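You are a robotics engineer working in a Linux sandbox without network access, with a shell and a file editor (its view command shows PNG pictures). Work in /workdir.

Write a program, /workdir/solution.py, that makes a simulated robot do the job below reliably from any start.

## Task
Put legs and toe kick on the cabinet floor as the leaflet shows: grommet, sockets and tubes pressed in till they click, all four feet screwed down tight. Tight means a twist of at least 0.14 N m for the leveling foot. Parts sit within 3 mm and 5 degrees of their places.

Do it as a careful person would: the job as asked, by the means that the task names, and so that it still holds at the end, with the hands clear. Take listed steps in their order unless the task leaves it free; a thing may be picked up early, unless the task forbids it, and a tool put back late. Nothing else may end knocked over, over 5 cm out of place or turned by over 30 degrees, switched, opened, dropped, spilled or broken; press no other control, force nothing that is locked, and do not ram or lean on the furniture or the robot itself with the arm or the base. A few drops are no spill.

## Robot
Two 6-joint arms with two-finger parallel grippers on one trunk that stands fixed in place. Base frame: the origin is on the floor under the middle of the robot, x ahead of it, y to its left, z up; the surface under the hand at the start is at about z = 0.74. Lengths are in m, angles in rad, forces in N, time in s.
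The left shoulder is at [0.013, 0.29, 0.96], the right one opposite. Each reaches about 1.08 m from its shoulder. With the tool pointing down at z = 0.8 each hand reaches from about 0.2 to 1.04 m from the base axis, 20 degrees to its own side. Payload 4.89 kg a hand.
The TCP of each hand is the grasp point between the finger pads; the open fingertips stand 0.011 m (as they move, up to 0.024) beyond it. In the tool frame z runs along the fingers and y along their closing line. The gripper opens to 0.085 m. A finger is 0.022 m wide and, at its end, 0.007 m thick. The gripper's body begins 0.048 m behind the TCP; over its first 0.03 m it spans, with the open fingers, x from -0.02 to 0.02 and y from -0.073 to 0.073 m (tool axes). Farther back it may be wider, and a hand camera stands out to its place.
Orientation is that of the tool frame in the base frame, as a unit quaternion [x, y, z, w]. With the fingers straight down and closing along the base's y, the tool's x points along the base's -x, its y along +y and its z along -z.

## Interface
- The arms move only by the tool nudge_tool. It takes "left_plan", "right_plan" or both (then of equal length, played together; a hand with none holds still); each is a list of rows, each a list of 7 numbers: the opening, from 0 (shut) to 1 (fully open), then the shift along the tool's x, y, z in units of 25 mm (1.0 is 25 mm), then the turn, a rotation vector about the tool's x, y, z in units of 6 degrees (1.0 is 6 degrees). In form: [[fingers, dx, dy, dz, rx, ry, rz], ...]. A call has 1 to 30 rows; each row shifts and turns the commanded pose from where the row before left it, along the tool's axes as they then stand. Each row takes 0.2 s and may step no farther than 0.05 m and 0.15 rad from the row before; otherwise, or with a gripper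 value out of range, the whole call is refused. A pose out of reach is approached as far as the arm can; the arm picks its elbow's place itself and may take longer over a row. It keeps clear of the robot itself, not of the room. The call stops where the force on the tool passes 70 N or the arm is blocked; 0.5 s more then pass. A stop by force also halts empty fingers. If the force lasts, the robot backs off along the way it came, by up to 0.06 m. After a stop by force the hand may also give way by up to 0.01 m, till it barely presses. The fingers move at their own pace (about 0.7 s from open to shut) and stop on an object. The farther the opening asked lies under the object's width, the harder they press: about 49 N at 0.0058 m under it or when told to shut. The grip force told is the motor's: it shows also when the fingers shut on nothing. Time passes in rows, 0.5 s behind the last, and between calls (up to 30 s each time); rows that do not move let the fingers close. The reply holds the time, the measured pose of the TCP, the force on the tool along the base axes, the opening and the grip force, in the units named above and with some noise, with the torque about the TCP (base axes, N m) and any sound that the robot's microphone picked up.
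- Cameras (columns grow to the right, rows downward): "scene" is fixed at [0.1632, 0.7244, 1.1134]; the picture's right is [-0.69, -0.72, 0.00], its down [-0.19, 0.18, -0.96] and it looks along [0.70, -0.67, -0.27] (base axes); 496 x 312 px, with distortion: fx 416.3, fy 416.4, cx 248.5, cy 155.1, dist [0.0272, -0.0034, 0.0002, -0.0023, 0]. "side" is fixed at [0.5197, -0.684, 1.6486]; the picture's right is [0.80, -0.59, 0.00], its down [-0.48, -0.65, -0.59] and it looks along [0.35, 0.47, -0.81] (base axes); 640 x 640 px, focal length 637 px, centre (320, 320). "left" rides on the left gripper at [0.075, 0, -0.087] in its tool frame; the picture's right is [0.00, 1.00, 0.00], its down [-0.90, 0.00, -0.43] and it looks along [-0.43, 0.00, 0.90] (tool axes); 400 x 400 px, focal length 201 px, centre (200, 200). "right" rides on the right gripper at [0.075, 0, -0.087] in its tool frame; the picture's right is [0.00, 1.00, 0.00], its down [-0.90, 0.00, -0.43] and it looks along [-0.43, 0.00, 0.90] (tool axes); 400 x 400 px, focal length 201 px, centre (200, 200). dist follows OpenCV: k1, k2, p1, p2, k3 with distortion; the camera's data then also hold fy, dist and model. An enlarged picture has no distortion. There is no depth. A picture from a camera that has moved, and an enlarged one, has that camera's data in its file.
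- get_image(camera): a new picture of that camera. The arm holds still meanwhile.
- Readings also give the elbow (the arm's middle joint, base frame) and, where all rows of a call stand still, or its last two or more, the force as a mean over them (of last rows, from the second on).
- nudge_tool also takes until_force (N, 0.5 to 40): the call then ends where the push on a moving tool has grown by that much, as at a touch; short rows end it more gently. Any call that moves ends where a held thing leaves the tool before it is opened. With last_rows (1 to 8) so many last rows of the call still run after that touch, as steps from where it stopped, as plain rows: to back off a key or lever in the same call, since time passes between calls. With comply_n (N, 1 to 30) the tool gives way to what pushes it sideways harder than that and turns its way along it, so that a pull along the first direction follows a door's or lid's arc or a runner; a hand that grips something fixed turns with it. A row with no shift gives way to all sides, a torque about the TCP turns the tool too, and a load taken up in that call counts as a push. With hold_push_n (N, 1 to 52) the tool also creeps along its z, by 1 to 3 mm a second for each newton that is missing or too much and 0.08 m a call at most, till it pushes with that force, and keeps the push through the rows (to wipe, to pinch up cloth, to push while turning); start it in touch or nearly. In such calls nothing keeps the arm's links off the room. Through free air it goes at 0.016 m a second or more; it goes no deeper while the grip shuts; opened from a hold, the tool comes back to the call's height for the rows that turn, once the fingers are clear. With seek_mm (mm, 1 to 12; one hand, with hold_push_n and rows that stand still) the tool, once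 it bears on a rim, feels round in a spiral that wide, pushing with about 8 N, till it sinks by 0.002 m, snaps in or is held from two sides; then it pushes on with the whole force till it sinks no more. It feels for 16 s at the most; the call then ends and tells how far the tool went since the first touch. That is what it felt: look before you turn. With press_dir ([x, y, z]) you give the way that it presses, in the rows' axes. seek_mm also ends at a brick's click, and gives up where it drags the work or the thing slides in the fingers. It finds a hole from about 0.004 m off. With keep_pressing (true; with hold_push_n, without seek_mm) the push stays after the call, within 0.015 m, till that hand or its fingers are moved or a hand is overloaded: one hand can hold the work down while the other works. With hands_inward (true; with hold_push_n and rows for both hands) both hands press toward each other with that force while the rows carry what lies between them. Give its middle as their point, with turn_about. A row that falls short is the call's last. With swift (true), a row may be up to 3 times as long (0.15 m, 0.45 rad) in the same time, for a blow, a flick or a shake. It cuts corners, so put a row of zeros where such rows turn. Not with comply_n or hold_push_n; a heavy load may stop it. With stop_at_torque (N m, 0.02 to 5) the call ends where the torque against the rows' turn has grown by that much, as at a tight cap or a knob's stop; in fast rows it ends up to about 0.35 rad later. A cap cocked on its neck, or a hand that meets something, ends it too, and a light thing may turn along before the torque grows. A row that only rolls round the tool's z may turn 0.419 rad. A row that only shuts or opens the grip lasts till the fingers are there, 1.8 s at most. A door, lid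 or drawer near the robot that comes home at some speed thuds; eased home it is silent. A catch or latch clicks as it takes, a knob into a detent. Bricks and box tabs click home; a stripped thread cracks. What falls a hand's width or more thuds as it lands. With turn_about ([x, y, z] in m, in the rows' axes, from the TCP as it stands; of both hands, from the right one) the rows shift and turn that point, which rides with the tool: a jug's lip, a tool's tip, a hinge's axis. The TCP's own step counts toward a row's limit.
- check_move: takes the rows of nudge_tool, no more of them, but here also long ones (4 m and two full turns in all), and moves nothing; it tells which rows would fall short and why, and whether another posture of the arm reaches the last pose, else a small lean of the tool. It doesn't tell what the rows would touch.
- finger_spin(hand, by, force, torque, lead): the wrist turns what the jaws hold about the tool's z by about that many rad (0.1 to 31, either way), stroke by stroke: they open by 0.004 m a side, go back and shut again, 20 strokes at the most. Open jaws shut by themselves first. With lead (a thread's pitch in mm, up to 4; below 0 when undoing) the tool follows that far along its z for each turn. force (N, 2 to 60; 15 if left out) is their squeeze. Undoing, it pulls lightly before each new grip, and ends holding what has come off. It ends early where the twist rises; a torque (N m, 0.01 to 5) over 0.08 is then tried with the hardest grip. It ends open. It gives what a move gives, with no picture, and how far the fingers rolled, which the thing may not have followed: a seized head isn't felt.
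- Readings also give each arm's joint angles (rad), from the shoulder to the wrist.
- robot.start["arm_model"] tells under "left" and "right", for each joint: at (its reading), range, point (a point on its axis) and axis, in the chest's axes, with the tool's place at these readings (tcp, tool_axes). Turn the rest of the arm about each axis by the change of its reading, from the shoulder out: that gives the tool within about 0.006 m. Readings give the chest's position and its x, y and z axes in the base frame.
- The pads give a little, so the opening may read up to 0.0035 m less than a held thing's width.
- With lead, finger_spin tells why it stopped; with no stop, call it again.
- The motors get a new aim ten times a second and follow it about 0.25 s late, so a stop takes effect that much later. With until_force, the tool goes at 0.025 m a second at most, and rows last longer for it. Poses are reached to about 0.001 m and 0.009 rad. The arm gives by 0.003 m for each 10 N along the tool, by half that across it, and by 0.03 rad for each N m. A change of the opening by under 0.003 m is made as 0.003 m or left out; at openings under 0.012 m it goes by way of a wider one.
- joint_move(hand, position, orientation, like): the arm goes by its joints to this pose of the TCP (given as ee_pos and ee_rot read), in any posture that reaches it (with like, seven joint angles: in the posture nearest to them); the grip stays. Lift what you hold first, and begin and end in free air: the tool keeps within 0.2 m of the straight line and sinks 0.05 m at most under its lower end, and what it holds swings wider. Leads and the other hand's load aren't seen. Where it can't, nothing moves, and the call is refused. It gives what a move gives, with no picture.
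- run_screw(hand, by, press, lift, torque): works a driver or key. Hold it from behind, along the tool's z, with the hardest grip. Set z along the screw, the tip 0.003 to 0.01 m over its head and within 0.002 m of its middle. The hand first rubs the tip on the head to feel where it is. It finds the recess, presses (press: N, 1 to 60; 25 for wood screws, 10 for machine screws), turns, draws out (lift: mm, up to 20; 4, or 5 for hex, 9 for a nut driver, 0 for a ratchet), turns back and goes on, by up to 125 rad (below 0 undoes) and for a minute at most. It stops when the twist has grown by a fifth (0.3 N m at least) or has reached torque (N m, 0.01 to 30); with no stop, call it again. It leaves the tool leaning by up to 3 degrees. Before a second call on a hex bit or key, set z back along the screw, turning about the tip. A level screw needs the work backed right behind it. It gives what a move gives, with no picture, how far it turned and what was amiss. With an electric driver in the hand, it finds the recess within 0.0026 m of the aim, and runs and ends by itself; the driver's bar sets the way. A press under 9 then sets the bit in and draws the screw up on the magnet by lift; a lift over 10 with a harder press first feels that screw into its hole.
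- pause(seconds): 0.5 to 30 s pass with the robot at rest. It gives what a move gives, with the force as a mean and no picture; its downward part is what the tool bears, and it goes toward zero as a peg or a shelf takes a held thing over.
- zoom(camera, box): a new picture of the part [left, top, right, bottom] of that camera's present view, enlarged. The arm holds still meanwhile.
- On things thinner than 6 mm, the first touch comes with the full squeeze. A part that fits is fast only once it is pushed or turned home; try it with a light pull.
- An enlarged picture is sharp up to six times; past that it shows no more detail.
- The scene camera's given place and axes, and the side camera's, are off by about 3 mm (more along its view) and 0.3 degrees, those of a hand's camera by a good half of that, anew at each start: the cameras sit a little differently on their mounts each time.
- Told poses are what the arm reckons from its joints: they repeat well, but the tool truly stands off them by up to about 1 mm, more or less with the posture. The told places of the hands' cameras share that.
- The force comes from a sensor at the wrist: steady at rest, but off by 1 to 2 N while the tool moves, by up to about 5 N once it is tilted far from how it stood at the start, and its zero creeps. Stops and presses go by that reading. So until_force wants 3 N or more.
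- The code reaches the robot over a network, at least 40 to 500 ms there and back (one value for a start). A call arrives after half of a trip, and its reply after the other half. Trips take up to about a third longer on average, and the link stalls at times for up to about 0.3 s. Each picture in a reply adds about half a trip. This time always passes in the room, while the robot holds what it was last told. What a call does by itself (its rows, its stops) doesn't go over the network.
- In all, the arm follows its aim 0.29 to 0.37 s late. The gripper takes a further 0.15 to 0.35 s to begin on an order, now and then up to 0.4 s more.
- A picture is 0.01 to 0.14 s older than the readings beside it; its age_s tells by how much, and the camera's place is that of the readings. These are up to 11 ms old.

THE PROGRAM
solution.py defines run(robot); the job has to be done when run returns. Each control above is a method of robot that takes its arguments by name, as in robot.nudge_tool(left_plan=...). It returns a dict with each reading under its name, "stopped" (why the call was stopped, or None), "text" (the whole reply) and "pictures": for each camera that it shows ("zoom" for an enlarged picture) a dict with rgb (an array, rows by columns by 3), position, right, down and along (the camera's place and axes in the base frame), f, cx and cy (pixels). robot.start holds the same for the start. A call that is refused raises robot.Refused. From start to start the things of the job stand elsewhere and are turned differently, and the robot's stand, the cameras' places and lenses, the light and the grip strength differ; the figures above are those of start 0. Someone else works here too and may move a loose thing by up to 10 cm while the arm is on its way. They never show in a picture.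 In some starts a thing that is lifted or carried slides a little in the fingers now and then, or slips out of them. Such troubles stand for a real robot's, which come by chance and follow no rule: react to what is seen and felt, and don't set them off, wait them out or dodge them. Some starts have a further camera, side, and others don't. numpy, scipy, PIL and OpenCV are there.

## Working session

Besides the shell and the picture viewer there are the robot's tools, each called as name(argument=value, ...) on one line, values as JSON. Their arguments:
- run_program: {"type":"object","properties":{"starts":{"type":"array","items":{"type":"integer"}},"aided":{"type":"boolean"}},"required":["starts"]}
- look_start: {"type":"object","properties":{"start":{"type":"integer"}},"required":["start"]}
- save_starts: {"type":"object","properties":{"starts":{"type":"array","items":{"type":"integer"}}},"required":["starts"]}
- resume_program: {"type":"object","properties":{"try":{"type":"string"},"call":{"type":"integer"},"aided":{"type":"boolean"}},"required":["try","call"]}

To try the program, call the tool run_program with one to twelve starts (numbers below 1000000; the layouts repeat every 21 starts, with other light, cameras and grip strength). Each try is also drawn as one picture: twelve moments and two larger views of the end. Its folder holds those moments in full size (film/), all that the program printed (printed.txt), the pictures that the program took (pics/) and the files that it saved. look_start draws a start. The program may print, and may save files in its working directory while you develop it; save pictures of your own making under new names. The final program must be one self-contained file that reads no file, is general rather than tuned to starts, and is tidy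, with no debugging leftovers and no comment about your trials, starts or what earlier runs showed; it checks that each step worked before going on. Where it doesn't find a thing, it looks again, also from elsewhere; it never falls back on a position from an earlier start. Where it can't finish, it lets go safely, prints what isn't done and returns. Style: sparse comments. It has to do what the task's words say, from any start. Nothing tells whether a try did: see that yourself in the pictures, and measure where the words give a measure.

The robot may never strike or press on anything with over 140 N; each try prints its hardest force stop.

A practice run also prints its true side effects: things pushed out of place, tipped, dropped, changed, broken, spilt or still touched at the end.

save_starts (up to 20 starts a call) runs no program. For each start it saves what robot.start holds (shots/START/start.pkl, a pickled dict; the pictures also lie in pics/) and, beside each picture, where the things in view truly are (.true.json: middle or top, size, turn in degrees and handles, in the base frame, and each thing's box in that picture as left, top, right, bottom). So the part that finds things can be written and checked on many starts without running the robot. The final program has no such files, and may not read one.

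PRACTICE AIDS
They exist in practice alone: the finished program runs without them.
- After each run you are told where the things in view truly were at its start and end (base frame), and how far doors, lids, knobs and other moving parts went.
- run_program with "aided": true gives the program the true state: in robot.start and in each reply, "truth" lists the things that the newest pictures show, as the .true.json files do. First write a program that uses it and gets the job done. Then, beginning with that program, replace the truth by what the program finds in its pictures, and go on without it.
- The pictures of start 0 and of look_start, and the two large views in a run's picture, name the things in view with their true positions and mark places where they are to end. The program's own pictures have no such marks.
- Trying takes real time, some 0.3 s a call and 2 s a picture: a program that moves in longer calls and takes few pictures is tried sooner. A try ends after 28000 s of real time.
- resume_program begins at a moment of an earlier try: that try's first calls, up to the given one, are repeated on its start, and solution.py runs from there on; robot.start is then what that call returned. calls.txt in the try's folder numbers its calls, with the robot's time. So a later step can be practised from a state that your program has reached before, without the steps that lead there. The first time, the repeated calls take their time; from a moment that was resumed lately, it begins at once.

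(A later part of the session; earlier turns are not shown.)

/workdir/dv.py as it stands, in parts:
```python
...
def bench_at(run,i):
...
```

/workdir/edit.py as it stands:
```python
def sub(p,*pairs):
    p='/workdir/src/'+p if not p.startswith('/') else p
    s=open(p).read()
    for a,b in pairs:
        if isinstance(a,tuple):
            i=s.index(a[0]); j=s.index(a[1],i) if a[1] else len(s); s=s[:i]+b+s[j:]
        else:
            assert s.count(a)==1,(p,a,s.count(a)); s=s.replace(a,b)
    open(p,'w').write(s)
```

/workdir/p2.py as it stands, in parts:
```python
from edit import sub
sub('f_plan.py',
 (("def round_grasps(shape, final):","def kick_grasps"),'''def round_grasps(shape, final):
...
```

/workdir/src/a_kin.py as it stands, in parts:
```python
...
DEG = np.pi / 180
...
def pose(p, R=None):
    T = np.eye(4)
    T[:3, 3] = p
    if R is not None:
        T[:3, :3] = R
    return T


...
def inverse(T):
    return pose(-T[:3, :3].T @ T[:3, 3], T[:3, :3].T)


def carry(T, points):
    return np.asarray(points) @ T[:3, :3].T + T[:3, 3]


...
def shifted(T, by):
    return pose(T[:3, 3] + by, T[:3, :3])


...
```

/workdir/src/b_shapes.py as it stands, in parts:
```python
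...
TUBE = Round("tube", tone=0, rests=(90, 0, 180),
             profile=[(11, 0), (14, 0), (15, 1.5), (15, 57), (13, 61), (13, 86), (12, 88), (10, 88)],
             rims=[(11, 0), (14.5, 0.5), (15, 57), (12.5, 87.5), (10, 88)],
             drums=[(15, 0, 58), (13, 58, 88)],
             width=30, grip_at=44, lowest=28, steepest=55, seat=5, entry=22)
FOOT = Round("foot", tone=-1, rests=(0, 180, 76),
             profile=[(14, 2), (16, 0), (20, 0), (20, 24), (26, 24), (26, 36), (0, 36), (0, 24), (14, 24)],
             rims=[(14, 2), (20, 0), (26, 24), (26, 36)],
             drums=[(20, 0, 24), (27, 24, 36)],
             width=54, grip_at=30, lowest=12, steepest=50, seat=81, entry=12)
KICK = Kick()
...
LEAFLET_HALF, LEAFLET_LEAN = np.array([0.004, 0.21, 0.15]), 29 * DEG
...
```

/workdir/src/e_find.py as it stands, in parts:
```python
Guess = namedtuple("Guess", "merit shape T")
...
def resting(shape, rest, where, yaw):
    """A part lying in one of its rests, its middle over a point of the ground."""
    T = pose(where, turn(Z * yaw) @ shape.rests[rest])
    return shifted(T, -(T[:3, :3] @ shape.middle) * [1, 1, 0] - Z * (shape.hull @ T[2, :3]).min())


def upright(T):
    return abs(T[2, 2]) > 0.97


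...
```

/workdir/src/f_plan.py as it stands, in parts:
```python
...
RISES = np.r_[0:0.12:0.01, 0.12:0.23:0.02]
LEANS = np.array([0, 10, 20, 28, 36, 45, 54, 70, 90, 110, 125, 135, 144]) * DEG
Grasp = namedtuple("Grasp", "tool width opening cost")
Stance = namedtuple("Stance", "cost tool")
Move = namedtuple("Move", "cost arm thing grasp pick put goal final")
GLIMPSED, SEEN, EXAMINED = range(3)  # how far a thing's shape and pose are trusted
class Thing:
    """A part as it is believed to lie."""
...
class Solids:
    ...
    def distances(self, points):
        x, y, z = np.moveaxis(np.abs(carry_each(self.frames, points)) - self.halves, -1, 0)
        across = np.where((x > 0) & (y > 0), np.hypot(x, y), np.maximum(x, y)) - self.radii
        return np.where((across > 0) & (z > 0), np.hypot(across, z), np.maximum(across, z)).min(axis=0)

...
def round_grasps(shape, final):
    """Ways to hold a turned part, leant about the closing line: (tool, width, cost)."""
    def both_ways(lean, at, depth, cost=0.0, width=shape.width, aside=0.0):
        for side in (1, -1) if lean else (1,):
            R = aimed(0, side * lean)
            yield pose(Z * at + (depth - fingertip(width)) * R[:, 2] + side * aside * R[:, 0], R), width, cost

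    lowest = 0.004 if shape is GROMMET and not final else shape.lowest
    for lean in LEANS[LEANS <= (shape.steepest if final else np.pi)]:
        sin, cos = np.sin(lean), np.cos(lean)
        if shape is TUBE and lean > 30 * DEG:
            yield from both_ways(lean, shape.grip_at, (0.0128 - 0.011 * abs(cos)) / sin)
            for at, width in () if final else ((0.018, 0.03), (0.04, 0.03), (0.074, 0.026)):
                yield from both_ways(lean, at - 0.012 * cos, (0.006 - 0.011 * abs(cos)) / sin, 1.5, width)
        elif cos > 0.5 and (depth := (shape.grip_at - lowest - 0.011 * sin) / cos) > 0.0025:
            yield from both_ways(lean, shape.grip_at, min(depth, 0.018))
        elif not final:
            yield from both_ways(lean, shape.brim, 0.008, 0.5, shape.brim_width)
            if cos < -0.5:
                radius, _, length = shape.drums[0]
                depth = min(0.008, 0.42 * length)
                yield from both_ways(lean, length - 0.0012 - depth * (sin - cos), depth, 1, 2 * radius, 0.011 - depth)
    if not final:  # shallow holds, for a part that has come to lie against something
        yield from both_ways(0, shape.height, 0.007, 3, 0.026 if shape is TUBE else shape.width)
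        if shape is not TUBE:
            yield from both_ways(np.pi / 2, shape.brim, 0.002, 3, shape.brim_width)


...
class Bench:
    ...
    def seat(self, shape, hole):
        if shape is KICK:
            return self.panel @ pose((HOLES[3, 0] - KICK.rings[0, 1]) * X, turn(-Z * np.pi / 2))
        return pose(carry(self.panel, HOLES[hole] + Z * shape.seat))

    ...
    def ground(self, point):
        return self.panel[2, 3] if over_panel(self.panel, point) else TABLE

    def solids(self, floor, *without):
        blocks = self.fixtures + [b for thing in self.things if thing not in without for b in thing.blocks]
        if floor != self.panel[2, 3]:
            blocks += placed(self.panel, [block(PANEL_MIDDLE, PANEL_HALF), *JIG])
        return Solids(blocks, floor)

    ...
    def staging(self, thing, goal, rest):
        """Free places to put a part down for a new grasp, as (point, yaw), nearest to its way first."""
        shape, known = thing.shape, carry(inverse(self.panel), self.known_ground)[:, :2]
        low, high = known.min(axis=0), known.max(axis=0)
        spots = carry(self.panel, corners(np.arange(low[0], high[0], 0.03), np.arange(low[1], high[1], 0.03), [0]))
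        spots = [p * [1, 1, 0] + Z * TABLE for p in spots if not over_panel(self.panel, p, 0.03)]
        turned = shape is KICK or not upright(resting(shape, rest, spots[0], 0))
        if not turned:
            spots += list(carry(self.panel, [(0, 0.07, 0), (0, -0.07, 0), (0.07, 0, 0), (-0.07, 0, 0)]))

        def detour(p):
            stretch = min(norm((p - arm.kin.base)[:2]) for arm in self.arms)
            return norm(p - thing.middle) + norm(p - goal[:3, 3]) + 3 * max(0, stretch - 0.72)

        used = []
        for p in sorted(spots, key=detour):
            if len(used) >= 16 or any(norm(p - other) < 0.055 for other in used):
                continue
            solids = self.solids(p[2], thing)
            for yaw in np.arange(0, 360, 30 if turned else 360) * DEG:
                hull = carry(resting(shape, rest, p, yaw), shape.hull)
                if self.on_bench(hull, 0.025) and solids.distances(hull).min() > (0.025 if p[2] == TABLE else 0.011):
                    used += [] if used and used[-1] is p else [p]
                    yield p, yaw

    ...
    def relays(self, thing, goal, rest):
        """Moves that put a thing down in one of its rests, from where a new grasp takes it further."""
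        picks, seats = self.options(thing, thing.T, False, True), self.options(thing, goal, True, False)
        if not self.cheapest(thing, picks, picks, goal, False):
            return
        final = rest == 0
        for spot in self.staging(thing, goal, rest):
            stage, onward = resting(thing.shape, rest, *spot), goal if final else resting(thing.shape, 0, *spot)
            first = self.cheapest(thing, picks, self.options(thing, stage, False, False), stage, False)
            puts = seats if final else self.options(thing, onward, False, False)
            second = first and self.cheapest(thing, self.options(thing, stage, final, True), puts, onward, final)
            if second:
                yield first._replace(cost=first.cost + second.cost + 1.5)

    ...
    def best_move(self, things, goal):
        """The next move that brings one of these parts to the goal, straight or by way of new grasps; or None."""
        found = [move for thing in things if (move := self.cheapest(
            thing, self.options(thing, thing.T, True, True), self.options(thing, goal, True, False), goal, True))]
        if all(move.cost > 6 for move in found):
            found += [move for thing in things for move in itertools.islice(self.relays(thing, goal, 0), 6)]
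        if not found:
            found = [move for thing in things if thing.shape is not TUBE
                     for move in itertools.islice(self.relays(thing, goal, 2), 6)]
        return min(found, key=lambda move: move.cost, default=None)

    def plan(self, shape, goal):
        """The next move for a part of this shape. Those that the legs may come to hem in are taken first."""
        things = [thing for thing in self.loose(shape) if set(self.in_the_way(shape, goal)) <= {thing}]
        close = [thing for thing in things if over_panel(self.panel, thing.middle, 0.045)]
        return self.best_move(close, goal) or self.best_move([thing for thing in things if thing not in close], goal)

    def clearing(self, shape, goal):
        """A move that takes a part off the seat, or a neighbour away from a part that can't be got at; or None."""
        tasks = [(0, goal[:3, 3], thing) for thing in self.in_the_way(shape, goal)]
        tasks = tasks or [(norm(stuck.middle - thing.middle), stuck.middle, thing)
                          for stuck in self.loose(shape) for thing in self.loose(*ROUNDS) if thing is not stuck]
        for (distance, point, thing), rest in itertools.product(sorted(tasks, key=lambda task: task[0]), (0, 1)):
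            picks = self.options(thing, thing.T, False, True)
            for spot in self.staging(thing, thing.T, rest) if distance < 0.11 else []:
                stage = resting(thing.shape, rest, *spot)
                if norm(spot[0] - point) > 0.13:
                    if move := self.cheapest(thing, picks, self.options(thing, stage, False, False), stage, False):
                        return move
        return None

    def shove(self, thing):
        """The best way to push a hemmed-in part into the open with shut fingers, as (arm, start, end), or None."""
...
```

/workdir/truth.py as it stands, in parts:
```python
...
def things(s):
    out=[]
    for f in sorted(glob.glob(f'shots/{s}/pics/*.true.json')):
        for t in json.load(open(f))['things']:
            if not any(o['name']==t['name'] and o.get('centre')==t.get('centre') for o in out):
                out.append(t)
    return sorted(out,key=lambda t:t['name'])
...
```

run_program(starts=[330,331,332,333,334,335], aided=true)

```text
start 330: the program ran to its end; ended at 1860 s after 896 calls; force stops 0; side effects: none; picture: runs/024_start330/film.png
truly, at the start (base frame, m): toe kick board middle [0.791, 0.3, 0.785], turned 6.0 degrees; pipe grommet middle [0.669, -0.503, 0.751], turned 79.0 degrees; leg socket middle [0.826, -0.411, 0.759], turned -65.0 degrees; leg socket middle [0.64, -0.405, 0.759], turned 176.0 degrees; leg socket middle [0.826, -0.274, 0.759], turned -162.0 degrees; leg socket middle [1.062, -0.292, 0.759], turned 170.0 degrees; leg tube middle [0.725, -0.301, 0.755], turned -110.0 degrees; leg tube middle [0.661, 0.037, 0.755], turned 123.0 degrees; leg tube middle [1.0, -0.128, 0.755], turned 76.0 degrees; leg tube middle [0.95, -0.363, 0.755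], turned -148.0 degrees; leveling foot middle [0.743, 0.544, 0.758], turned 70.0 degrees; leveling foot middle [0.797, 0.456, 0.758], turned 119.0 degrees; leveling foot middle [1.049, 0.388, 0.758], turned -132.0 degrees; leveling foot middle [0.964, 0.493, 0.758], turned 39.0 degrees; slotted rest middle [0.794, 0.274, 0.754], turned 6.0 degrees
truly, at the end (base frame, m): toe kick board middle [0.757, -0.002, 0.795], turned -90.0 degrees; pipe grommet middle [0.835, 0.0, 0.757], turned 120.0 degrees; leg socket middle [0.9, 0.114, 0.766], turned -39.0 degrees; leg socket middle [0.77, 0.115, 0.766], turned -144.0 degrees; leg socket middle [0.9, -0.116, 0.766], turned -151.0 degrees; leg socket middle [0.77, -0.115, 0.766], turned 180.0 degrees; leg tube middle [0.9, -0.116, 0.807], turned -170.0 degrees; leg tube middle [0.77, 0.115, 0.807], turned -150.0 degrees; leg tube middle [0.77, -0.115, 0.807], turned -177.0 degrees; leg tube middle [0.9, 0.114, 0.807], turned -81.0 degrees; leveling foot middle [0.77, 0.115, 0.848], turned 35.0 degrees; leveling foot middle [0.9, -0.116, 0.848], turned 80.0 degrees; leveling foot middle [0.77, -0.115, 0.848], turned -172.0 degrees; leveling foot middle [0.9, 0.114, 0.848], turned 20.0 degrees; slotted rest middle [0.794, 0.274, 0.754], turned 6.0 degrees
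Trying again: the foot was not felt in its seat.
left to do 0 time 1859.7 cpu 205

start 331: the program ran to its end; ended at 1872 s after 798 calls; force stops 0; side effects: none; picture: runs/024_start331/film.png
truly, at the start (base frame, m): toe kick board middle [0.835, 0.255, 0.785], turned 10.0 degrees; pipe grommet middle [0.679, -0.215, 0.751], turned 30.0 degrees; leg socket middle [0.86, -0.342, 0.759], turned -63.0 degrees; leg socket middle [0.651, -0.127, 0.759], turned 154.0 degrees; leg socket middle [0.644, 0.048, 0.759], turned -106.0 degrees; leg socket middle [0.975, -0.217, 0.759], turned 127.0 degrees; leg tube middle [0.637, -0.397, 0.755], turned 7.0 degrees; leg tube middle [0.941, -0.453, 0.755], turned -77.0 degrees; leg tube middle [0.811, -0.455, 0.755], turned 36.0 degrees; leg tube middle [0.989, -0.103, 0.755], turned -108.0 degrees; leveling foot middle [0.839, 0.454, 0.758], turned -46.0 degrees; leveling foot middle [0.665, 0.48, 0.758], turned -124.0 degrees; leveling foot middle [0.742, 0.389, 0.758], turned 26.0 degrees; leveling foot middle [1.02, 0.457, 0.758], turned 168.0 degrees; slotted rest middle [0.839, 0.229, 0.754], turned 10.0 degrees
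truly, at the end (base frame, m): toe kick board middle [0.758, 0.0, 0.795], turned -90.0 degrees; pipe grommet middle [0.835, 0.0, 0.757], turned 6.0 degrees; leg socket middle [0.9, -0.115, 0.766], turned -53.0 degrees; leg socket middle [0.77, 0.115, 0.766], turned 169.0 degrees; leg socket middle [0.9, 0.115, 0.766], turned -94.0 degrees; leg socket middle [0.77, -0.115, 0.766], turned 113.0 degrees; leg tube middle [0.9, 0.115, 0.807], turned -160.0 degrees; leg tube middle [0.77, -0.115, 0.807], turned -160.0 degrees; leg tube middle [0.77, 0.115, 0.807], turned -142.0 degrees; leg tube middle [0.9, -0.115, 0.807], turned -94.0 degrees; leveling foot middle [0.77, -0.115, 0.848], turned -86.0 degrees; leveling foot middle [0.77, 0.115, 0.848], turned -153.0 degrees; leveling foot middle [0.9, 0.115, 0.848], turned 6.0 degrees; leveling foot middle [0.9, -0.115, 0.848], turned 129.0 degrees
Looking again: the socket slipped out of the fingers.
left to do 0 time 1872.2 cpu 228

start 332: the program ran to its end; ended at 1978 s after 854 calls; force stops 0; side effects: none; picture: runs/024_start332/film.png
truly, at the start (base frame, m): toe kick board middle [0.825, 0.208, 0.785], turned 16.0 degrees; pipe grommet middle [0.994, -0.371, 0.751], turned -38.0 degrees; leg socket middle [0.728, -0.397, 0.759], turned 3.0 degrees; leg socket middle [0.866, -0.352, 0.759], turned -16.0 degrees; leg socket middle [0.8, -0.476, 0.759], turned 72.0 degrees; leg socket middle [0.698, -0.498, 0.759], turned 124.0 degrees; leg tube middle [0.656, -0.381, 0.755], turned -87.0 degrees; leg tube middle [0.771, -0.307, 0.755], turned 161.0 degrees; leg tube middle [0.899, -0.463, 0.755], turned -92.0 degrees; leg tube middle [0.661, -0.298, 0.755], turned 12.0 degrees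; leveling foot middle [0.647, 0.414, 0.758], turned 4.0 degrees; leveling foot middle [1.058, 0.305, 0.758], turned 46.0 degrees; leveling foot middle [0.766, 0.354, 0.758], turned 136.0 degrees; leveling foot middle [0.891, 0.427, 0.758], turned 118.0 degrees; slotted rest middle [0.832, 0.183, 0.754], turned 16.0 degrees
truly, at the end (base frame, m): toe kick board middle [0.758, -0.049, 0.795], turned -90.0 degrees; pipe grommet middle [0.835, -0.05, 0.757], turned -16.0 degrees; leg socket middle [0.9, 0.065, 0.766], turned 33.0 degrees; leg socket middle [0.77, 0.065, 0.766], turned 14.0 degrees; leg socket middle [0.77, -0.165, 0.766], turned 92.0 degrees; leg socket middle [0.9, -0.165, 0.766], turned 154.0 degrees; leg tube middle [0.9, -0.165, 0.807], turned -170.0 degrees; leg tube middle [0.9, 0.065, 0.807], turned -100.0 degrees; leg tube middle [0.77, -0.165, 0.807], turned 172.0 degrees; leg tube middle [0.77, 0.065, 0.807], turned -150.0 degrees; leveling foot middle [0.9, -0.165, 0.848], turned -36.0 degrees; leveling foot middle [0.77, -0.165, 0.848], turned 15.0 degrees; leveling foot middle [0.77, 0.065, 0.848], turned 109.0 degrees; leveling foot middle [0.9, 0.065, 0.848], turned 98.0 degrees
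Looking again: the tube slipped out of the fingers.
Looking again: the toe kick slipped out of the fingers.
Trying again: the toe kick is not in its place.
left to do 0 time 1977.5 cpu 252

start 333: the program ran to its end; ended at 1563 s after 746 calls; force stops 0; side effects: none; picture: runs/024_start333/film.png
truly, at the start (base frame, m): toe kick board middle [0.81, 0.287, 0.785], turned 2.0 degrees; pipe grommet middle [0.662, -0.289, 0.751], turned 96.0 degrees; leg socket middle [0.632, -0.204, 0.759], turned -169.0 degrees; leg socket middle [0.841, -0.186, 0.759], turned 40.0 degrees; leg socket middle [0.743, -0.278, 0.759], turned 16.0 degrees; leg socket middle [1.019, -0.259, 0.759], turned -95.0 degrees; leg tube middle [0.75, -0.38, 0.755], turned 163.0 degrees; leg tube middle [0.952, -0.401, 0.755], turned -176.0 degrees; leg tube middle [0.874, -0.314, 0.755], turned -173.0 degrees; leg tube middle [0.978, -0.167, 0.755], turned 162.0 degrees; leveling foot middle [0.65, 0.2, 0.758], turned -103.0 degrees; leveling foot middle [0.732, 0.393, 0.758], turned 79.0 degrees; leveling foot middle [0.822, 0.431, 0.758], turned 13.0 degrees; leveling foot middle [0.902, 0.445, 0.758], turned 11.0 degrees; slotted rest middle [0.811, 0.261, 0.754], turned 2.0 degrees; cabinet floor panel middle [0.826, 0.05, 0.749], turned -90.0 degrees
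truly, at the end (base frame, m): toe kick board middle [0.758, 0.05, 0.795], turned -90.0 degrees; pipe grommet middle [0.836, 0.05, 0.757], turned 119.0 degrees; leg socket middle [0.901, 0.165, 0.766], turned -139.0 degrees; leg socket middle [0.771, 0.165, 0.766], turned 61.0 degrees; leg socket middle [0.9, -0.065, 0.766], turned 25.0 degrees; leg socket middle [0.77, -0.065, 0.766], turned -86.0 degrees; leg tube middle [0.901, 0.165, 0.807], turned -120.0 degrees; leg tube middle [0.771, 0.165, 0.807], turned -56.0 degrees; leg tube middle [0.9, -0.065, 0.807], turned -90.0 degrees; leg tube middle [0.77, -0.065, 0.807], turned -53.0 degrees; leveling foot middle [0.987, -0.038, 0.758], turned -27.0 degrees; leveling foot middle [0.901, 0.165, 0.848], turned 58.0 degrees; leveling foot middle [0.771, 0.165, 0.848], turned -8.0 degrees; leveling foot middle [0.9, -0.065, 0.848], turned -29.0 degrees; slotted rest middle [0.811, 0.261, 0.754], turned 2.0 degrees
Looking again: the toe kick slipped out of the fingers.
Looking again: the foot slipped out of the fingers.
FAILED foot 4 no foot could be brought to its place
left to do 0 time 1562.7 cpu 174

start 334: the program ran to its end; ended at 3649 s after 1215 calls; force stops 0; side effects: none; picture: runs/024_start334/film.png
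truly, at the start (base frame, m): toe kick board middle [0.804, 0.203, 0.785], turned 1.0 degrees; pipe grommet middle [0.676, -0.514, 0.751], turned 138.0 degrees; leg socket middle [0.98, -0.405, 0.759], turned 64.0 degrees; leg socket middle [0.683, -0.3, 0.759], turned -54.0 degrees; leg socket middle [0.632, -0.091, 0.759], turned -155.0 degrees; leg socket middle [0.836, -0.562, 0.759], turned 15.0 degrees; leg tube middle [0.738, -0.422, 0.755], turned -30.0 degrees; leg tube middle [0.812, -0.289, 0.755], turned 41.0 degrees; leg tube middle [0.838, -0.406, 0.755], turned 91.0 degrees; leg tube middle [0.941, -0.303, 0.755], turned 20.0 degrees; leveling foot middle [0.949, 0.42, 0.758], turned -85.0 degrees; leveling foot middle [0.688, 0.297, 0.758], turned -4.0 degrees; leveling foot middle [0.787, 0.313, 0.758], turned 13.0 degrees; leveling foot middle [1.019, 0.313, 0.758], turned -108.0 degrees; slotted rest middle [0.804, 0.177, 0.754], turned 1.0 degrees; cabinet floor panel middle [0.825, -0.05, 0.749], turned -90.0 degrees
truly, at the end (base frame, m): toe kick board middle [0.756, -0.051, 0.795], turned -90.0 degrees; pipe grommet middle [0.835, -0.051, 0.757], turned 177.0 degrees; leg socket middle [0.77, 0.065, 0.766], turned 103.0 degrees; leg socket middle [0.77, -0.165, 0.766], turned -23.0 degrees; leg socket middle [0.9, 0.064, 0.766], turned -134.0 degrees; leg socket middle [0.9, -0.166, 0.766], turned 45.0 degrees; leg tube middle [0.9, 0.064, 0.807], turned -160.0 degrees; leg tube middle [0.77, 0.065, 0.807], turned -161.0 degrees; leg tube middle [0.9, -0.166, 0.807], turned -168.0 degrees; leg tube middle [0.77, -0.165, 0.807], turned 179.0 degrees; leveling foot middle [0.9, -0.166, 0.848], turned -126.0 degrees; leveling foot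 middle [0.9, 0.064, 0.848], turned -13.0 degrees; leveling foot middle [0.77, 0.065, 0.848], turned -7.0 degrees; leveling foot middle [0.77, -0.165, 0.848], turned -137.0 degrees
Trying again: the socket was not felt in its seat.
Looking again: the socket slipped out of the fingers.
Looking again: the toe kick slipped out of the fingers.
Trying again: the toe kick is not in its place.
left to do 0 time 3648.4 cpu 905

start 335: the program ran to its end; ended at 2209 s after 965 calls; force stops 0; side effects: none; picture: runs/024_start335/film.png
truly, at the start (base frame, m): toe kick board middle [0.801, 0.294, 0.785], turned -3.0 degrees; pipe grommet middle [0.996, -0.155, 0.751], turned 22.0 degrees; leg socket middle [0.649, -0.18, 0.759], turned 5.0 degrees; leg socket middle [0.767, -0.356, 0.759], turned -26.0 degrees; leg socket middle [0.653, -0.103, 0.759], turned -178.0 degrees; leg socket middle [1.072, -0.259, 0.759], turned -63.0 degrees; leg tube middle [0.775, -0.506, 0.755], turned -47.0 degrees; leg tube middle [0.785, -0.207, 0.755], turned 146.0 degrees; leg tube middle [0.892, -0.226, 0.755], turned -94.0 degrees; leg tube middle [0.972, -0.366, 0.755], turned -172.0 degrees; leveling foot middle [0.69, 0.384, 0.758], turned 178.0 degrees; leveling foot middle [0.965, 0.429, 0.758], turned -120.0 degrees; leveling foot middle [0.768, 0.492, 0.758], turned 136.0 degrees; leveling foot middle [0.986, 0.549, 0.758], turned -111.0 degrees; slotted rest middle [0.799, 0.267, 0.754], turned -3.0 degrees; cabinet floor panel middle [0.826, 0.05, 0.749], turned -90.0 degrees
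truly, at the end (base frame, m): toe kick board middle [0.756, 0.048, 0.795], turned -90.0 degrees; pipe grommet middle [0.835, 0.049, 0.757], turned 42.0 degrees; leg socket middle [0.771, 0.164, 0.766], turned 34.0 degrees; leg socket middle [0.9, -0.066, 0.766], turned -6.0 degrees; leg socket middle [0.901, 0.164, 0.766], turned -167.0 degrees; leg socket middle [0.77, -0.066, 0.766], turned -73.0 degrees; leg tube middle [0.901, 0.164, 0.807], turned -150.0 degrees; leg tube middle [0.77, -0.066, 0.807], turned 60.0 degrees; leg tube middle [0.9, -0.066, 0.807], turned -170.0 degrees; leg tube middle [0.771, 0.164, 0.807], turned -70.0 degrees; leveling foot middle [0.901, 0.164, 0.848], turned 158.0 degrees; leveling foot middle [0.9, -0.066, 0.848], turned -160.0 degrees; leveling foot middle [0.77, -0.066, 0.848], turned -135.0 degrees; leveling foot middle [0.771, 0.164, 0.848], turned -130.0 degrees; slotted rest middle [0.799, 0.267, 0.754], turned -3.0 degrees
Trying again: the socket was not felt in its seat.
Looking again: the toe kick slipped out of the fingers.
Looking again: the foot slipped out of the fingers.
left to do 0 time 2208.5 cpu 239
```

```bash
cd /workdir && grep -n "FAKE LATE" runs/024_start333/trace.txt; grep -v "^\[.*\] *\. " runs/024_start333/trace.txt | tail -60 | cut -c1-200
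```

```text
357:[ 541.3 #272]   FAKE LATE
456:[ 664.6 #349]   FAKE LATE
581:[ 968.6 #474]   FAKE LATE
[1006.7 #495] = search 5 looks 
      foot [0.9021 0.4451 0.758 ] est 0 m1.70 tr1 TRUE  d=[-0.1 -0.1  0. ] yaw=11.0 tilt=0
      foot [0.8216 0.4306 0.758 ] est 0 m1.78 tr1 TRUE  d=[0.4 0.4 0. ] yaw=13.0 tilt=0
      foot [ 0.9867 -0.0382  0.758 ] est 180 m1.60 tr2 TRUE  d=[0.3 0.2 0. ] yaw=-27.0 tilt=180
[1006.7 #495] PLAN 
[1006.7 #495] = plan left foot at [0.902 0.445 0.758] tr1 cost 1.4 lean 20>20 open 0.074 gc 0.0 to [ 0.9004 -0.0652  0.8387] final=True
[1006.7 #495] EXAMINE foot [0.9021 0.4451 0.758 ] est 0 m1.70 tr1 TRUE  d=[-0.1 -0.1  0. ] yaw=11.0 tilt=0
[1028.5 #499]   LOOK 50
[1028.5 #499] = examine foot [0.9018 0.4452 0.758 ] est 0 m2.23 tr2 TRUE  d=[ 0.2 -0.2  0. ] yaw=11.0 tilt=0
[1028.5 #499] PLAN 
[1028.5 #499] = plan left foot at [0.902 0.445 0.758] tr2 cost 0.9 lean 20>20 open 0.074 gc 0.0 to [ 0.9004 -0.0652  0.8387] final=True
[1028.5 #499] CONFIRM 
[1036.1 #502]   LOOK 51
[1036.1 #502] = confirm ok foot [0.9012 0.4452 0.758 ] est 0 m1.79 tr2 TRUE  d=[ 0.8 -0.2  0. ] yaw=11.0 tilt=0
[1036.1 #502] PICK_UP 
[1047.0 #508] INSERT 
[1055.0 #510]   LOWER_IN put [ 0.8988 -0.0643  0.8739]
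[1059.2 #513]   = lower_in True off [-0.5 -0.1  0.7]
[1062.4 #515] = insert clicked=False
[1062.4 #515] SCREW 
[1273.0 #623] = screw 3.04
[1273.0 #623] DONE foot 2
[1273.0 #623] PLAN 
[1273.0 #623] = plan left foot at [0.821 0.431 0.758] tr1 cost 0.5 lean 0>0 open 0.074 gc 0.0 to [0.7704 0.1647 0.8389] final=True
[1273.0 #623] EXAMINE foot [0.8212 0.4308 0.758 ] est 0 m1.70 tr1 TRUE  d=[0.8 0.2 0. ] yaw=13.0 tilt=0
[1287.7 #628]   LOOK 52
[1287.7 #628] = examine foot [0.8215 0.4306 0.758 ] est 0 m2.16 tr2 TRUE  d=[0.5 0.4 0. ] yaw=13.0 tilt=0
[1287.7 #628] PLAN 
[1287.7 #628] = plan left foot at [0.822 0.431 0.758] tr2 cost 0.0 lean 0>0 open 0.074 gc 0.0 to [0.7704 0.1647 0.8389] final=True
[1287.7 #628] CONFIRM 
[1295.0 #631]   LOOK 53
[1295.0 #631] = confirm ok foot [0.8214 0.4309 0.758 ] est 0 m1.66 tr2 TRUE  d=[0.6 0.1 0. ] yaw=13.0 tilt=0
[1295.0 #631] PICK_UP 
[1306.2 #637] INSERT 
[1311.1 #638]   LOWER_IN put [0.7704 0.1647 0.8715]
[1315.2 #641]   = lower_in True off [ 0.  -0.  -0.2]
[1318.2 #643] = insert clicked=False
[1318.2 #643] SCREW 
[1481.5 #719] = screw 3.03
[1481.5 #719] DONE foot 3
[1481.5 #719] PLAN 
[1481.5 #719] = plan None
[1481.5 #719] EXAMINE foot [ 0.9867 -0.0382  0.758 ] est 180 m1.60 tr2 TRUE  d=[0.3 0.2 0. ] yaw=-27.0 tilt=180
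[1496.4 #724]   LOOK 54
[1501.2 #727]   LOOK 55
[1507.2 #730]   LOOK 56
[1507.2 #730] = examine foot [ 0.9865 -0.0383  0.758 ] est 180 m1.57 tr2 TRUE  d=[0.5 0.3 0. ] yaw=-27.0 tilt=180
[1507.2 #730] PLAN 
[1507.2 #730] = plan None
[1507.2 #730] CLEARING 
[1507.2 #730] = clearing None
[1507.2 #730] DISLODGE 
[1507.2 #730] = dislodge False
[1507.2 #730] FAILED foot 4 no foot could be brought to its place
[1527.8 #735] LOOK 57
[1533.2 #738] LOOK 58
[1544.5 #742] LOOK 59
[1550.1 #745] LOOK 60
[1550.1 #745] OFFSETS [0.6 0.1 1.4] TRUE  d=[ 0.6  0.2 -0.2] yaw=-90.0 tilt=0; [ 0.9  0.3 -0.8] TRUE  d=[0.6 0.2 0. ] yaw=58.0 tilt=0; [ 0.5  0.1 -0.8] TRUE  d=[-0.4  0.2  0.3] yaw=-29.0 tilt=0; [ 1. 
[1550.1 #745] STAND_DOWN 
```

View /workdir/runs/024_start333/film.png

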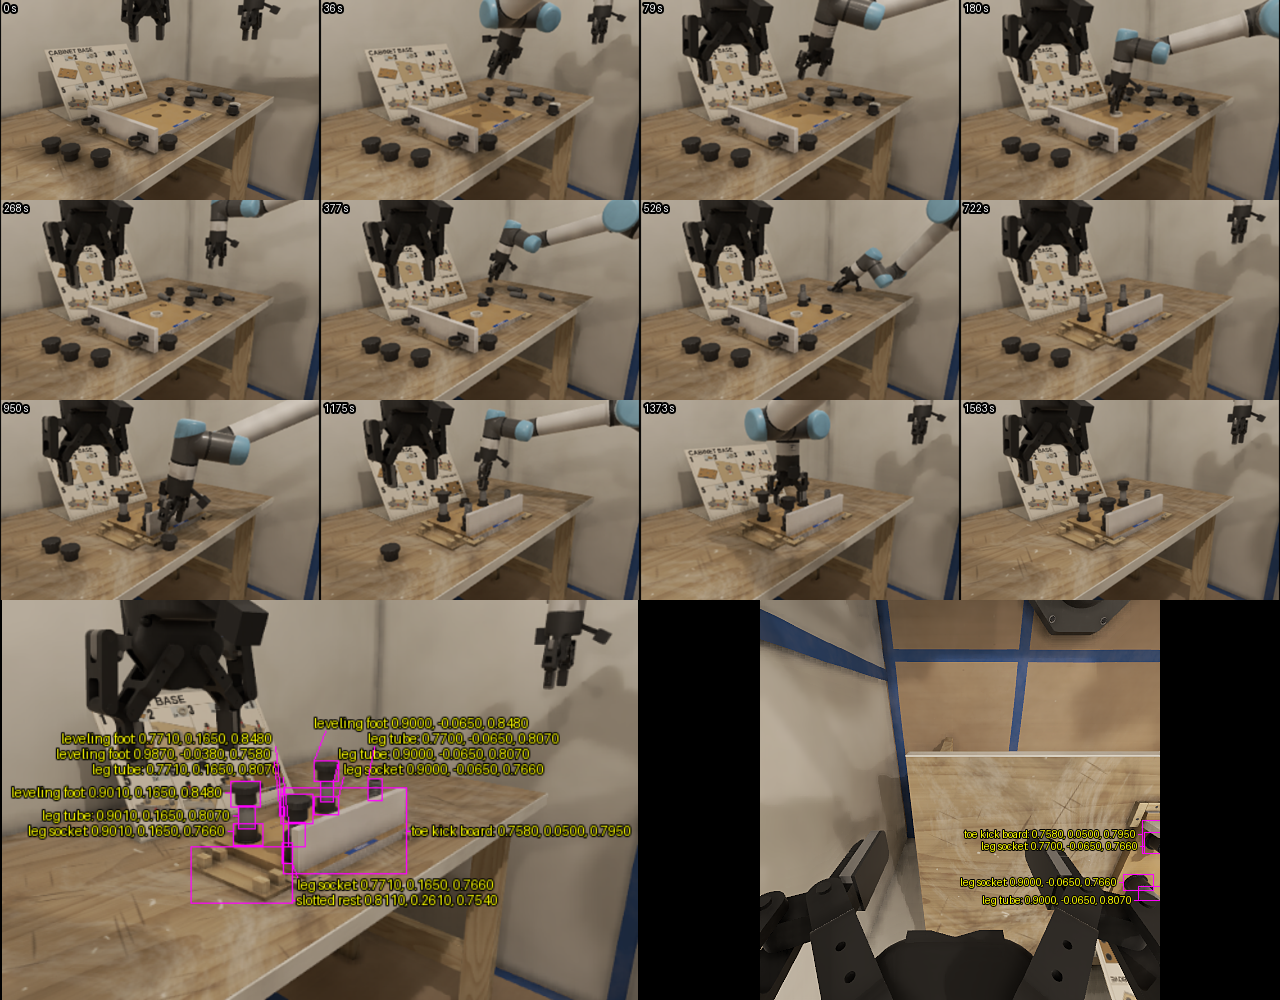

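```bash
cd /workdir && cat dv.py t18.py t16.py; grep -n "survey" runs/024_start333/trace.txt | cut -c1-200; python3 t18.py 024_start333 56 foot 2>&1 | tail -30
```

```text
import glob,pickle,json
src=''.join(open(f).read() for f in sorted(glob.glob('/workdir/src/*.py')))
exec(compile(src,'solution','exec'))
np.set_printoptions(precision=4,suppress=True,linewidth=170)
def draw(view,items,k=2,gain=1.0,mask=True):
    im=np.clip(255*(view.rgb/255)**gain,0,255).astype(np.uint8)[:,:,::-1]
    im=cv2.resize(im,None,fx=k,fy=k,interpolation=cv2.INTER_CUBIC)
    if mask:
        cs,_=cv2.findContours(cv2.resize((view.free>0.5).astype(np.uint8),None,fx=k,fy=k,interpolation=cv2.INTER_NEAREST),cv2.RETR_LIST,cv2.CHAIN_APPROX_NONE); cv2.drawContours(im,cs,-1,(255,100,0),1)
    for it in items:
        shape,T=it[:2]
        o=Outline(shape,T,view)
        for p,ou in zip((view.project(o.points[o.seen])+0.5)*k-0.5,o.outer[o.seen]): cv2.circle(im,tuple((p*16).round().astype(int).tolist()),12,(0,0,255) if ou else (0,255,0),-1,cv2.LINE_AA,4)
        if len(it)>2: cv2.putText(im,it[2],tuple(((view.project(T[:3,3]))*k+[-25,-12*k]).astype(int).tolist()),0,0.45,(255,0,255),1)
    return im
def grid(ims,cols,out='/workdir/view/a.png'):
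    ims=list(ims)+[ims[0]*0]*(-len(ims)%cols)
    cv2.imwrite(out,np.vstack([np.hstack(ims[i:i+cols]) for i in range(0,len(ims),cols)]))

def mk(e,C=np.eye(4)): return View(e['pic'],e['read'][e['cam']+'_ee_pos'],e['read'][e['cam']+'_gripper_width'],C)

def load(run):
    d=pickle.load(open(f'/workdir/runs/{run}/log.pkl','rb'))
    if isinstance(d,list): return d
    for e in d['log']:
        if e['pic']['rgb'].ndim<3: e['pic']['rgb']=cv2.imdecode(e['pic']['rgb'],1)
    return d['log']
SH={s.name:s for s in (GROMMET,SOCKET,TUBE,FOOT,KICK)}

def true_pose(t):
    """approximate pose of a round part from a truth entry (axis sign from tilt, heading unknown)"""
    return np.array(t['centre'])
def bench_at(run,i):
    import os
    d=pickle.load(open(f'/workdir/runs/{run}/log.pkl','rb')); L=load(run); e=L[i]
    s0=pickle.load(open('/workdir/shots/3/start.pkl','rb')); s0['arm_model']=d['model']; s0['chest position']=d['chest']
    class R: start=s0
    arms=[Arm(R,'left'),Arm(R,'right')]
    for a in arms: a.aim=a.home
    B=Bench(e['panel'],arms)
    if 'fix' in e: B.fixtures,B.screens,B.known_ground=e['fix']
    else:
        f=f'/workdir/runs/{run}/lf.pkl'
        if not os.path.exists(f):
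            C={x['cam']:x['C'] for x in L}
            pickle.dump(find_leaflet([mk(x,C[x['cam']]) for x in L[:18]],e['panel']),open(f,'wb'))
        B.add_leaflet(pickle.load(open(f,'rb')))
        first=next(x for x in L if any(n=='tube' for n,T,f in x['things']))
        B.fixtures.append((next(T for n,T,f in first['things'] if n=='toe kick')@pose(Z*0.006),(0.09,0.03,0.014),0))
        B.known_ground+=[T[:3,3] for n,T,f in first['things']]
    if len(B.fixtures)==2: K=B.fixtures[1][0]@pose(-0.006*Z); B.fixtures=B.fixtures[:1]; B.add_rest(K)
    for n,T,f in e['things']:
        t=Thing(Guess(2,SH[n],T),SEEN); t.fitted=f; B.things.append(t)
    return B
from dv import *
import sys,collections
def why(B,t,final=False):
    solids=B.solids(B.ground(t.middle),t); sh=t.shape
    for arm in B.arms:
        rows=[]
        for g in grasps(sh,final)[1::2]:
            spins=[0] if sh is KICK else range(0,360,10) if upright(t.T) else [0,7,14,-7,-14,180,187,194,173,166]
            c=collections.Counter(); best=-9
            for s in spins:
                tool=t.T@pose(Z*0,turn(Z*s*DEG))@g.tool
                if lean_of(tool)>66*DEG: continue
                if arm.kin.solve(tool) is None: c['reach']+=1; continue
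                if arm.kin.solve(shifted(tool,Z*HOVER)) is None: c['hover']+=1; continue
                b=arm.balls(tool,g.opening)
                if lowest_point(*b)<solids.floor: c['floor']+=1; continue
                if arm.meets_other(*b): c['other']+=1; continue
                rs=[solids.room(arm,T,g.opening) for T in (tool,backed(tool,0.02),backed(tool),shifted(tool,Z*0.02),shifted(tool,Z*HOVER))]
                c[f'room{np.argmin(rs)}']+=1; best=max(best,min(rs))
            if c: rows.append(f"{lean_of(g.tool)/DEG:.0f}/{g.cost:.1f}:"+','.join(f'{k}{v}' for k,v in c.items())+(f'[{best*1000:.0f}]' if best>-9 else ''))
        print(arm.side,' '.join(rows)[:1500])
if __name__=='__main__':
    B=bench_at(sys.argv[1],int(sys.argv[2]))
    for t in B.loose(SH[sys.argv[3].replace('_',' ')]): print(t.T[:3].round(3)); why(B,t)
from dv import *
import sys,time
run,i,name,hole=sys.argv[1],int(sys.argv[2]),sys.argv[3].replace('_',' '),int(sys.argv[4])
B=bench_at(run,i); sh=SH[name]
for t in B.things:
    if not t.fitted: print(t.shape.name,t.middle,'tilt',round(np.arccos(np.clip(t.T[2,2],-1,1))/DEG),'axis',t.T[:3,2].round(2))
print('panel',B.panel[:3,3],'leaflet',B.fixtures[0][0][:3,3],'rest',B.fixtures[1][0][:3,3])
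for t in B.loose(sh):
    picks=B.options(t,t.T,False,True)
    for arm in B.arms:
        ok=[(k,g) for k,g in enumerate(grasps(sh,False)) if picks(arm,k)]
        print(arm.side,sorted({(round(lean_of(g.tool)/DEG),g.cost,g.width) for k,g in ok}))
t0=time.time(); m=B.plan(sh,B.seat(sh,hole)); print('plan',m and (m.arm.side,round(m.cost,1),round(lean_of(m.pick)/DEG),round(lean_of(m.put)/DEG),m.goal[:3,3],m.final,m.grasp.cost),round(time.time()-t0,1))
42:[  80.1 #56] = survey panel [0.8355 0.0498 0.7578] leaflet [1.1387 0.072  0.8712]
[[-1.     0.     0.     0.987]
 [ 0.     1.     0.    -0.038]
 [-0.     0.    -1.     0.776]]
left 125/1.7:reach30,floor6 125/1.7:floor9,reach27 125/2.2:reach30,room03,room13[-31] 125/2.2:floor9,reach27 135/1.7:reach31,floor5 135/1.7:floor7,reach29 135/2.2:reach30,room05,room31[-22] 135/2.2:room31,room11,room06,reach28[-22] 144/1.7:reach32,floor4 144/1.7:floor6,reach30 144/2.2:reach32,room01,room11,room32[-11] 144/2.2:room02,room12,room32,reach30[-11]
right 125/1.7:reach27,floor9 125/1.7:floor11,reach25 125/2.2:reach26,room42,room33,room05[-9] 125/2.2:floor12,reach24 135/1.7:reach27,floor9 135/1.7:floor11,reach25 135/2.2:reach26,room41,room34,room14,room01[-11] 135/2.2:room34,room14,reach24,room41,room03[-11] 144/1.7:reach28,floor8 144/1.7:floor10,reach26 144/2.2:reach28,room14,room04[-22] 144/2.2:room06,room14,reach26[-22]
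```

```bash
cd /workdir && cat src/a_kin.py | sed -n 60,172p
```

```text
    frames[:, :3, 3], frames[:, :3, :3] = places, rotations.as_matrix()
    return frames


def inverse(T):
    return pose(-T[:3, :3].T @ T[:3, 3], T[:3, :3].T)


def carry(T, points):
    return np.asarray(points) @ T[:3, :3].T + T[:3, 3]


def carry_each(frames, points):
    return points @ frames[:, :3, :3].transpose(0, 2, 1) + frames[:, None, :3, 3]


def shifted(T, by):
    return pose(T[:3, 3] + by, T[:3, :3])


def turned_about(T, point, by):
    R = turn(by)
    return pose(point + R @ (T[:3, 3] - point), R @ T[:3, :3])


def gap(A, B):
    return norm(A[:3, 3] - B[:3, 3]), norm(rotvec(A[:3, :3].T @ B[:3, :3]))


def aimed(yaw, lean=0.0):
    """Tool axes pointing down, leant toward the heading yaw."""
    return turn(Z * yaw) @ turn(-Y * lean) @ TOOL_DOWN


def standing(p, axis):
    """A frame at p with z along axis and y level."""
    y = cross(Z, axis)
    y = unit(y) if norm(y) > 1e-6 else Y
    return pose(p, np.column_stack([cross(y, axis), y, axis]))


def between(A, B, step=0.04, swing=0.13):
    shift, angle = gap(A, B)
    n = int(max(1, np.ceil(shift / step), np.ceil(angle / swing)))
    w = rotvec(A[:3, :3].T @ B[:3, :3])
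    return [pose(A[:3, 3] + (B[:3, 3] - A[:3, 3]) * k / n, A[:3, :3] @ turn(w * k / n)) for k in range(1, n + 1)]


class Kinematics:
    """Closed-form model of one arm, in its elbow-up, wrist-out posture. The left arm mirrors the right."""

    def __init__(self, model, chest):
        point, axis = np.array(model["point"]), np.array(model["axis"])
        self.mirror = np.array([1, -np.sign(point[0][1]), 1])
        self.base = point[0] + chest
        self.upper = norm(cross(point[3] - point[1], axis[1]))
        self.fore = norm(cross(point[4] - point[3], axis[1]))
        self.offset = abs((point[5] - point[0]) @ axis[1])
        self.wrist = abs((point[6] - point[5]) @ axis[5])
        self.tool = abs((model["tcp"] - point[5]) @ axis[6])
        self.low, self.high = np.delete(model["range"], 2, axis=0).T + [[0.08], [-0.08]]
        self.low[2], self.low[4], self.high[4] = 0.2, 0.4, np.pi - 0.4

    def solve(self, T, slack=0.0):
        x, z = T[:3, 0] * self.mirror, T[:3, 2] * self.mirror
        w = (T[:3, 3] - self.base) * self.mirror - self.tool * z
        q1 = np.arctan2(w[1], w[0]) - np.arcsin(min(1, self.offset / np.hypot(w[0], w[1])))
        out, side = np.array([np.cos(q1), np.sin(q1), 0]), np.array([-np.sin(q1), np.cos(q1), 0])
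        u = unit(cross(z, side))
        r, h = (w - self.wrist * u) @ out, w[2] - self.wrist * u[2]
        bend = (r * r + h * h - self.upper ** 2 - self.fore ** 2) / (2 * self.upper * self.fore)
        if abs(bend) > 1:
            return None
        q3 = np.arccos(bend)
        q2 = np.arctan2(r, h) - np.arctan2(self.fore * np.sin(q3), self.upper + self.fore * bend)
        q = np.array([q1, q2, q3, q2 + q3 + np.arctan2(u[2], u @ out), np.arccos(np.clip(z @ side, -1, 1)),
                      np.arctan2(x @ cross(u, z), -x @ u)])
        return q if np.all((q > self.low - slack) & (q < self.high + slack)) else None

    def within_reach(self, T, leeway=0.3, slack=0.0):
        """The pose, drawn toward the shoulder as far as need be; None if the leeway is not enough."""
        inward = unit((self.base - T[:3, 3]) * [1, 1, 0])
        nearer = (shifted(T, by * inward) for by in np.arange(0, leeway, 0.01))
        return next((U for U in nearer if self.solve(U, slack) is not None), None)

    def chain(self, q):
        out, side = np.array([np.cos(q[0]), np.sin(q[0]), 0]), np.array([-np.sin(q[0]), np.cos(q[0]), 0])
        elbow = self.upper * (np.sin(q[1]) * out + np.cos(q[1]) * Z)
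        first = elbow + self.fore * (np.sin(q[1] + q[2]) * out + np.cos(q[1] + q[2]) * Z)
        pitch = q[3] - q[1] - q[2]
        u = np.cos(pitch) * out + np.sin(pitch) * Z
        second = first + self.offset * side
        z = np.cos(q[4]) * side + np.sin(q[4]) * cross(side, u)
        x = np.sin(q[5]) * cross(u, z) - np.cos(q[5]) * u
        joints = np.array([elbow, first, second, second + self.wrist * u]) * self.mirror + self.base
        return joints, x * self.mirror, z * self.mirror

    def forward(self, q):
        joints, x, z = self.chain(q)
        return pose(joints[3] + self.tool * z, np.column_stack([x, cross(z, x), z]))

    def sweep(self, *stops):
        """A dense path of poses through the stops, straight in the joints between them."""
        joints = [self.solve(T, SLACK) for T in stops]
        return [self.forward(q) for a, b in zip(joints, joints[1:])
                for q in np.linspace(a, b, 2 + int(norm(b - a) / 0.018))]

    def balls(self, q):
        elbow, first, second, third = self.chain(q)[0]
        fore = first + np.linspace(0.1, 1, 8)[:, None] * (elbow - first)
        across = first + np.linspace(-0.25, 1, 5)[:, None] * (second - first)
        along = second + np.array([[-0.15], [0.4], [1.0]]) * (third - second)
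        return np.vstack([fore, across, along]), np.r_[np.full(6, 0.045), 0.06, 0.065, np.full(8, 0.047)]
```

```bash
cd /workdir && cat > t36.py <<'EOF'
from dv import *
import sys,time,collections
from multiprocessing import Pool
B0=bench_at('024_start333',56)
def one(k):
    rng=np.random.default_rng(k); B=copy.copy(B0); B.things=[t for t in B0.things if t.fitted]
    rest=k%3
    while True:
        p=carry(B.panel,[rng.uniform(-0.2,0.22),rng.uniform(-0.24,0.24),0]); p[2]=B.ground(p)
        T=resting(FOOT,rest,p,rng.uniform(0,6.3)); h=carry(T,FOOT.hull)
        if B.solids(p[2]).distances(h).min()>0.001: break
    t=Thing(Guess(2,FOOT,T),EXAMINED); B.things.append(t); goal=B.seat(FOOT,4); steps=''; t0=time.time()
    for _ in range(6):
        m=B.plan(FOOT,goal) or B.clearing(FOOT,goal)
        if m is None:
            s=B.shove(t)
            if s is None: return rest,False,steps,p,time.time()-t0
            t.T=shifted(t.T,(s[2]-s[1])[:3,3]*0.9); steps+='s'; continue
        if m.final: return rest,True,steps,p,time.time()-t0
        t.T=m.goal; steps+='u' if m.goal[2,2]>0.9 else 'd' if m.goal[2,2]<-0.9 else 'l'
    return rest,False,steps,p,time.time()-t0
with Pool(4) as P: R=P.map(one,range(int(sys.argv[1])),1)
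for rest in range(3):
    r=[x for x in R if x[0]==rest]; print(rest,sum(x[1] for x in r),len(r),dict(collections.Counter(x[2] for x in r if x[1])),'maxtime',round(max(x[4] for x in r)))
    print('   ',[(x[2],*(carry(inverse(B0.panel),x[3])[:2]*100).round().astype(int).tolist()) for x in r if not x[1]])
EOF
nproc; time python3 t36.py 90
```

```text
2
0 28 30 {'': 26, 'u': 2} maxtime 32
    [('', 17, -10), ('', 20, -9)]
1 27 30 {'l': 27} maxtime 33
    [('', 20, -9), ('', -5, 6), ('', -5, 4)]
2 27 30 {'s': 2, 'l': 13, '': 10, 'u': 1, 'sl': 1} maxtime 35
    [('', 15, -7), ('s', 5, 16), ('', 18, 1)]
real	4m37.708s
user	9m3.045s
sys	0m0.155s
```

```bash
cd /workdir && python3 - <<'EOF'
from edit import sub
sub('f_plan.py',
("""    for lean in LEANS[LEANS <= (shape.steepest if final else np.pi)]:
        sin, cos""","""    for lean in LEANS[LEANS <= shape.steepest] if final else LEANS if shape is TUBE else [*LEANS, *FROM_BELOW]:
        sin, cos"""),
("""LEANS = np.array([0, 10, 20, 28, 36, 45, 54, 70, 90, 110, 125, 135, 144]) * DEG
""","""LEANS = np.array([0, 10, 20, 28, 36, 45, 54, 70, 90, 110, 125, 135, 144]) * DEG
FROM_BELOW = np.array([154, 164, 174]) * DEG  # leans that only serve to carry a part that stands on its head
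"""),
("""        turned = shape is KICK or not upright(resting(shape, rest, spots[0], 0))
""","""        turned = shape is KICK or rest == 1 or not upright(resting(shape, rest, spots[0], 0))
"""),
("""            stage, onward = resting(thing.shape, rest, *spot), goal if final else resting(thing.shape, 0, *spot)
""","""            stage = resting(thing.shape, rest, *spot)
            onward = goal if final else resting(thing.shape, (rest + 1) % 3, *spot)
"""),
("""        if not found:
            found = [move for thing in things if thing.shape is not TUBE
                     for move in itertools.islice(self.relays(thing, goal, 2), 6)]
""","""        for rest in (2, 1):  # onto its side; or still on its head, to where there is room to tip it
            found = found or [move for thing in things if thing.shape is not TUBE
                              for move in itertools.islice(self.relays(thing, goal, rest), 6)]
"""))
EOF
python3 t16.py 024_start333 56 foot 4 | tail -3 | cut -c1-400; time python3 t36.py 90
```

```text
left []
right []
plan None 1.2
0 28 30 {'': 26, 'u': 2} maxtime 33
    [('', 17, -10), ('', 20, -9)]
1 29 30 {'l': 27, 'dl': 2} maxtime 80
    [('', 20, -9)]
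2 27 30 {'s': 2, 'l': 13, '': 10, 'u': 1, 'sl': 1} maxtime 37
    [('', 15, -7), ('s', 5, 16), ('', 18, 1)]
real	5m57.473s
user	11m42.294s
sys	0m0.195s
```

```bash
cd /workdir && python3 t18.py 024_start333 56 foot | tail -2 | sed 's/ 1[23][0-9]\/[^ ]*//g; s/ 144\/[^ ]*//g'; python3 - <<'EOF'
from dv import *
B=bench_at('024_start333',56)
print(B.fixtures[0][0][:3].round(3), B.fixtures[0][1])
e=B.fixtures[0][0]@pose(-Z*LEAFLET_HALF[2]); print('edge',e[:3,3])
EOF
```

```text
left 154/1.7:reach36 154/1.7:reach36 154/2.2:reach36 154/2.2:reach36 164/1.7:reach36 164/1.7:reach36 164/2.2:reach36 164/2.2:reach36 174/1.7:reach36 174/1.7:reach36 174/2.2:reach36 174/2.2:reach36
right 154/1.7:reach30,floor6 154/1.7:floor8,reach28 154/2.2:reach30,hover1,room11,room04[-17] 154/2.2:room06,reach28,hover1,room11[-17] 164/1.7:reach36 164/1.7:reach36 164/2.2:reach36 164/2.2:reach36 174/1.7:reach36 174/1.7:reach36 174/2.2:reach36 174/2.2:reach36
[[ 0.875  0.     0.485  1.139]
 [ 0.     1.     0.     0.072]
 [-0.485  0.     0.875  0.871]] [0.004 0.225 0.15 ]
edge [1.066 0.072 0.74 ]
```

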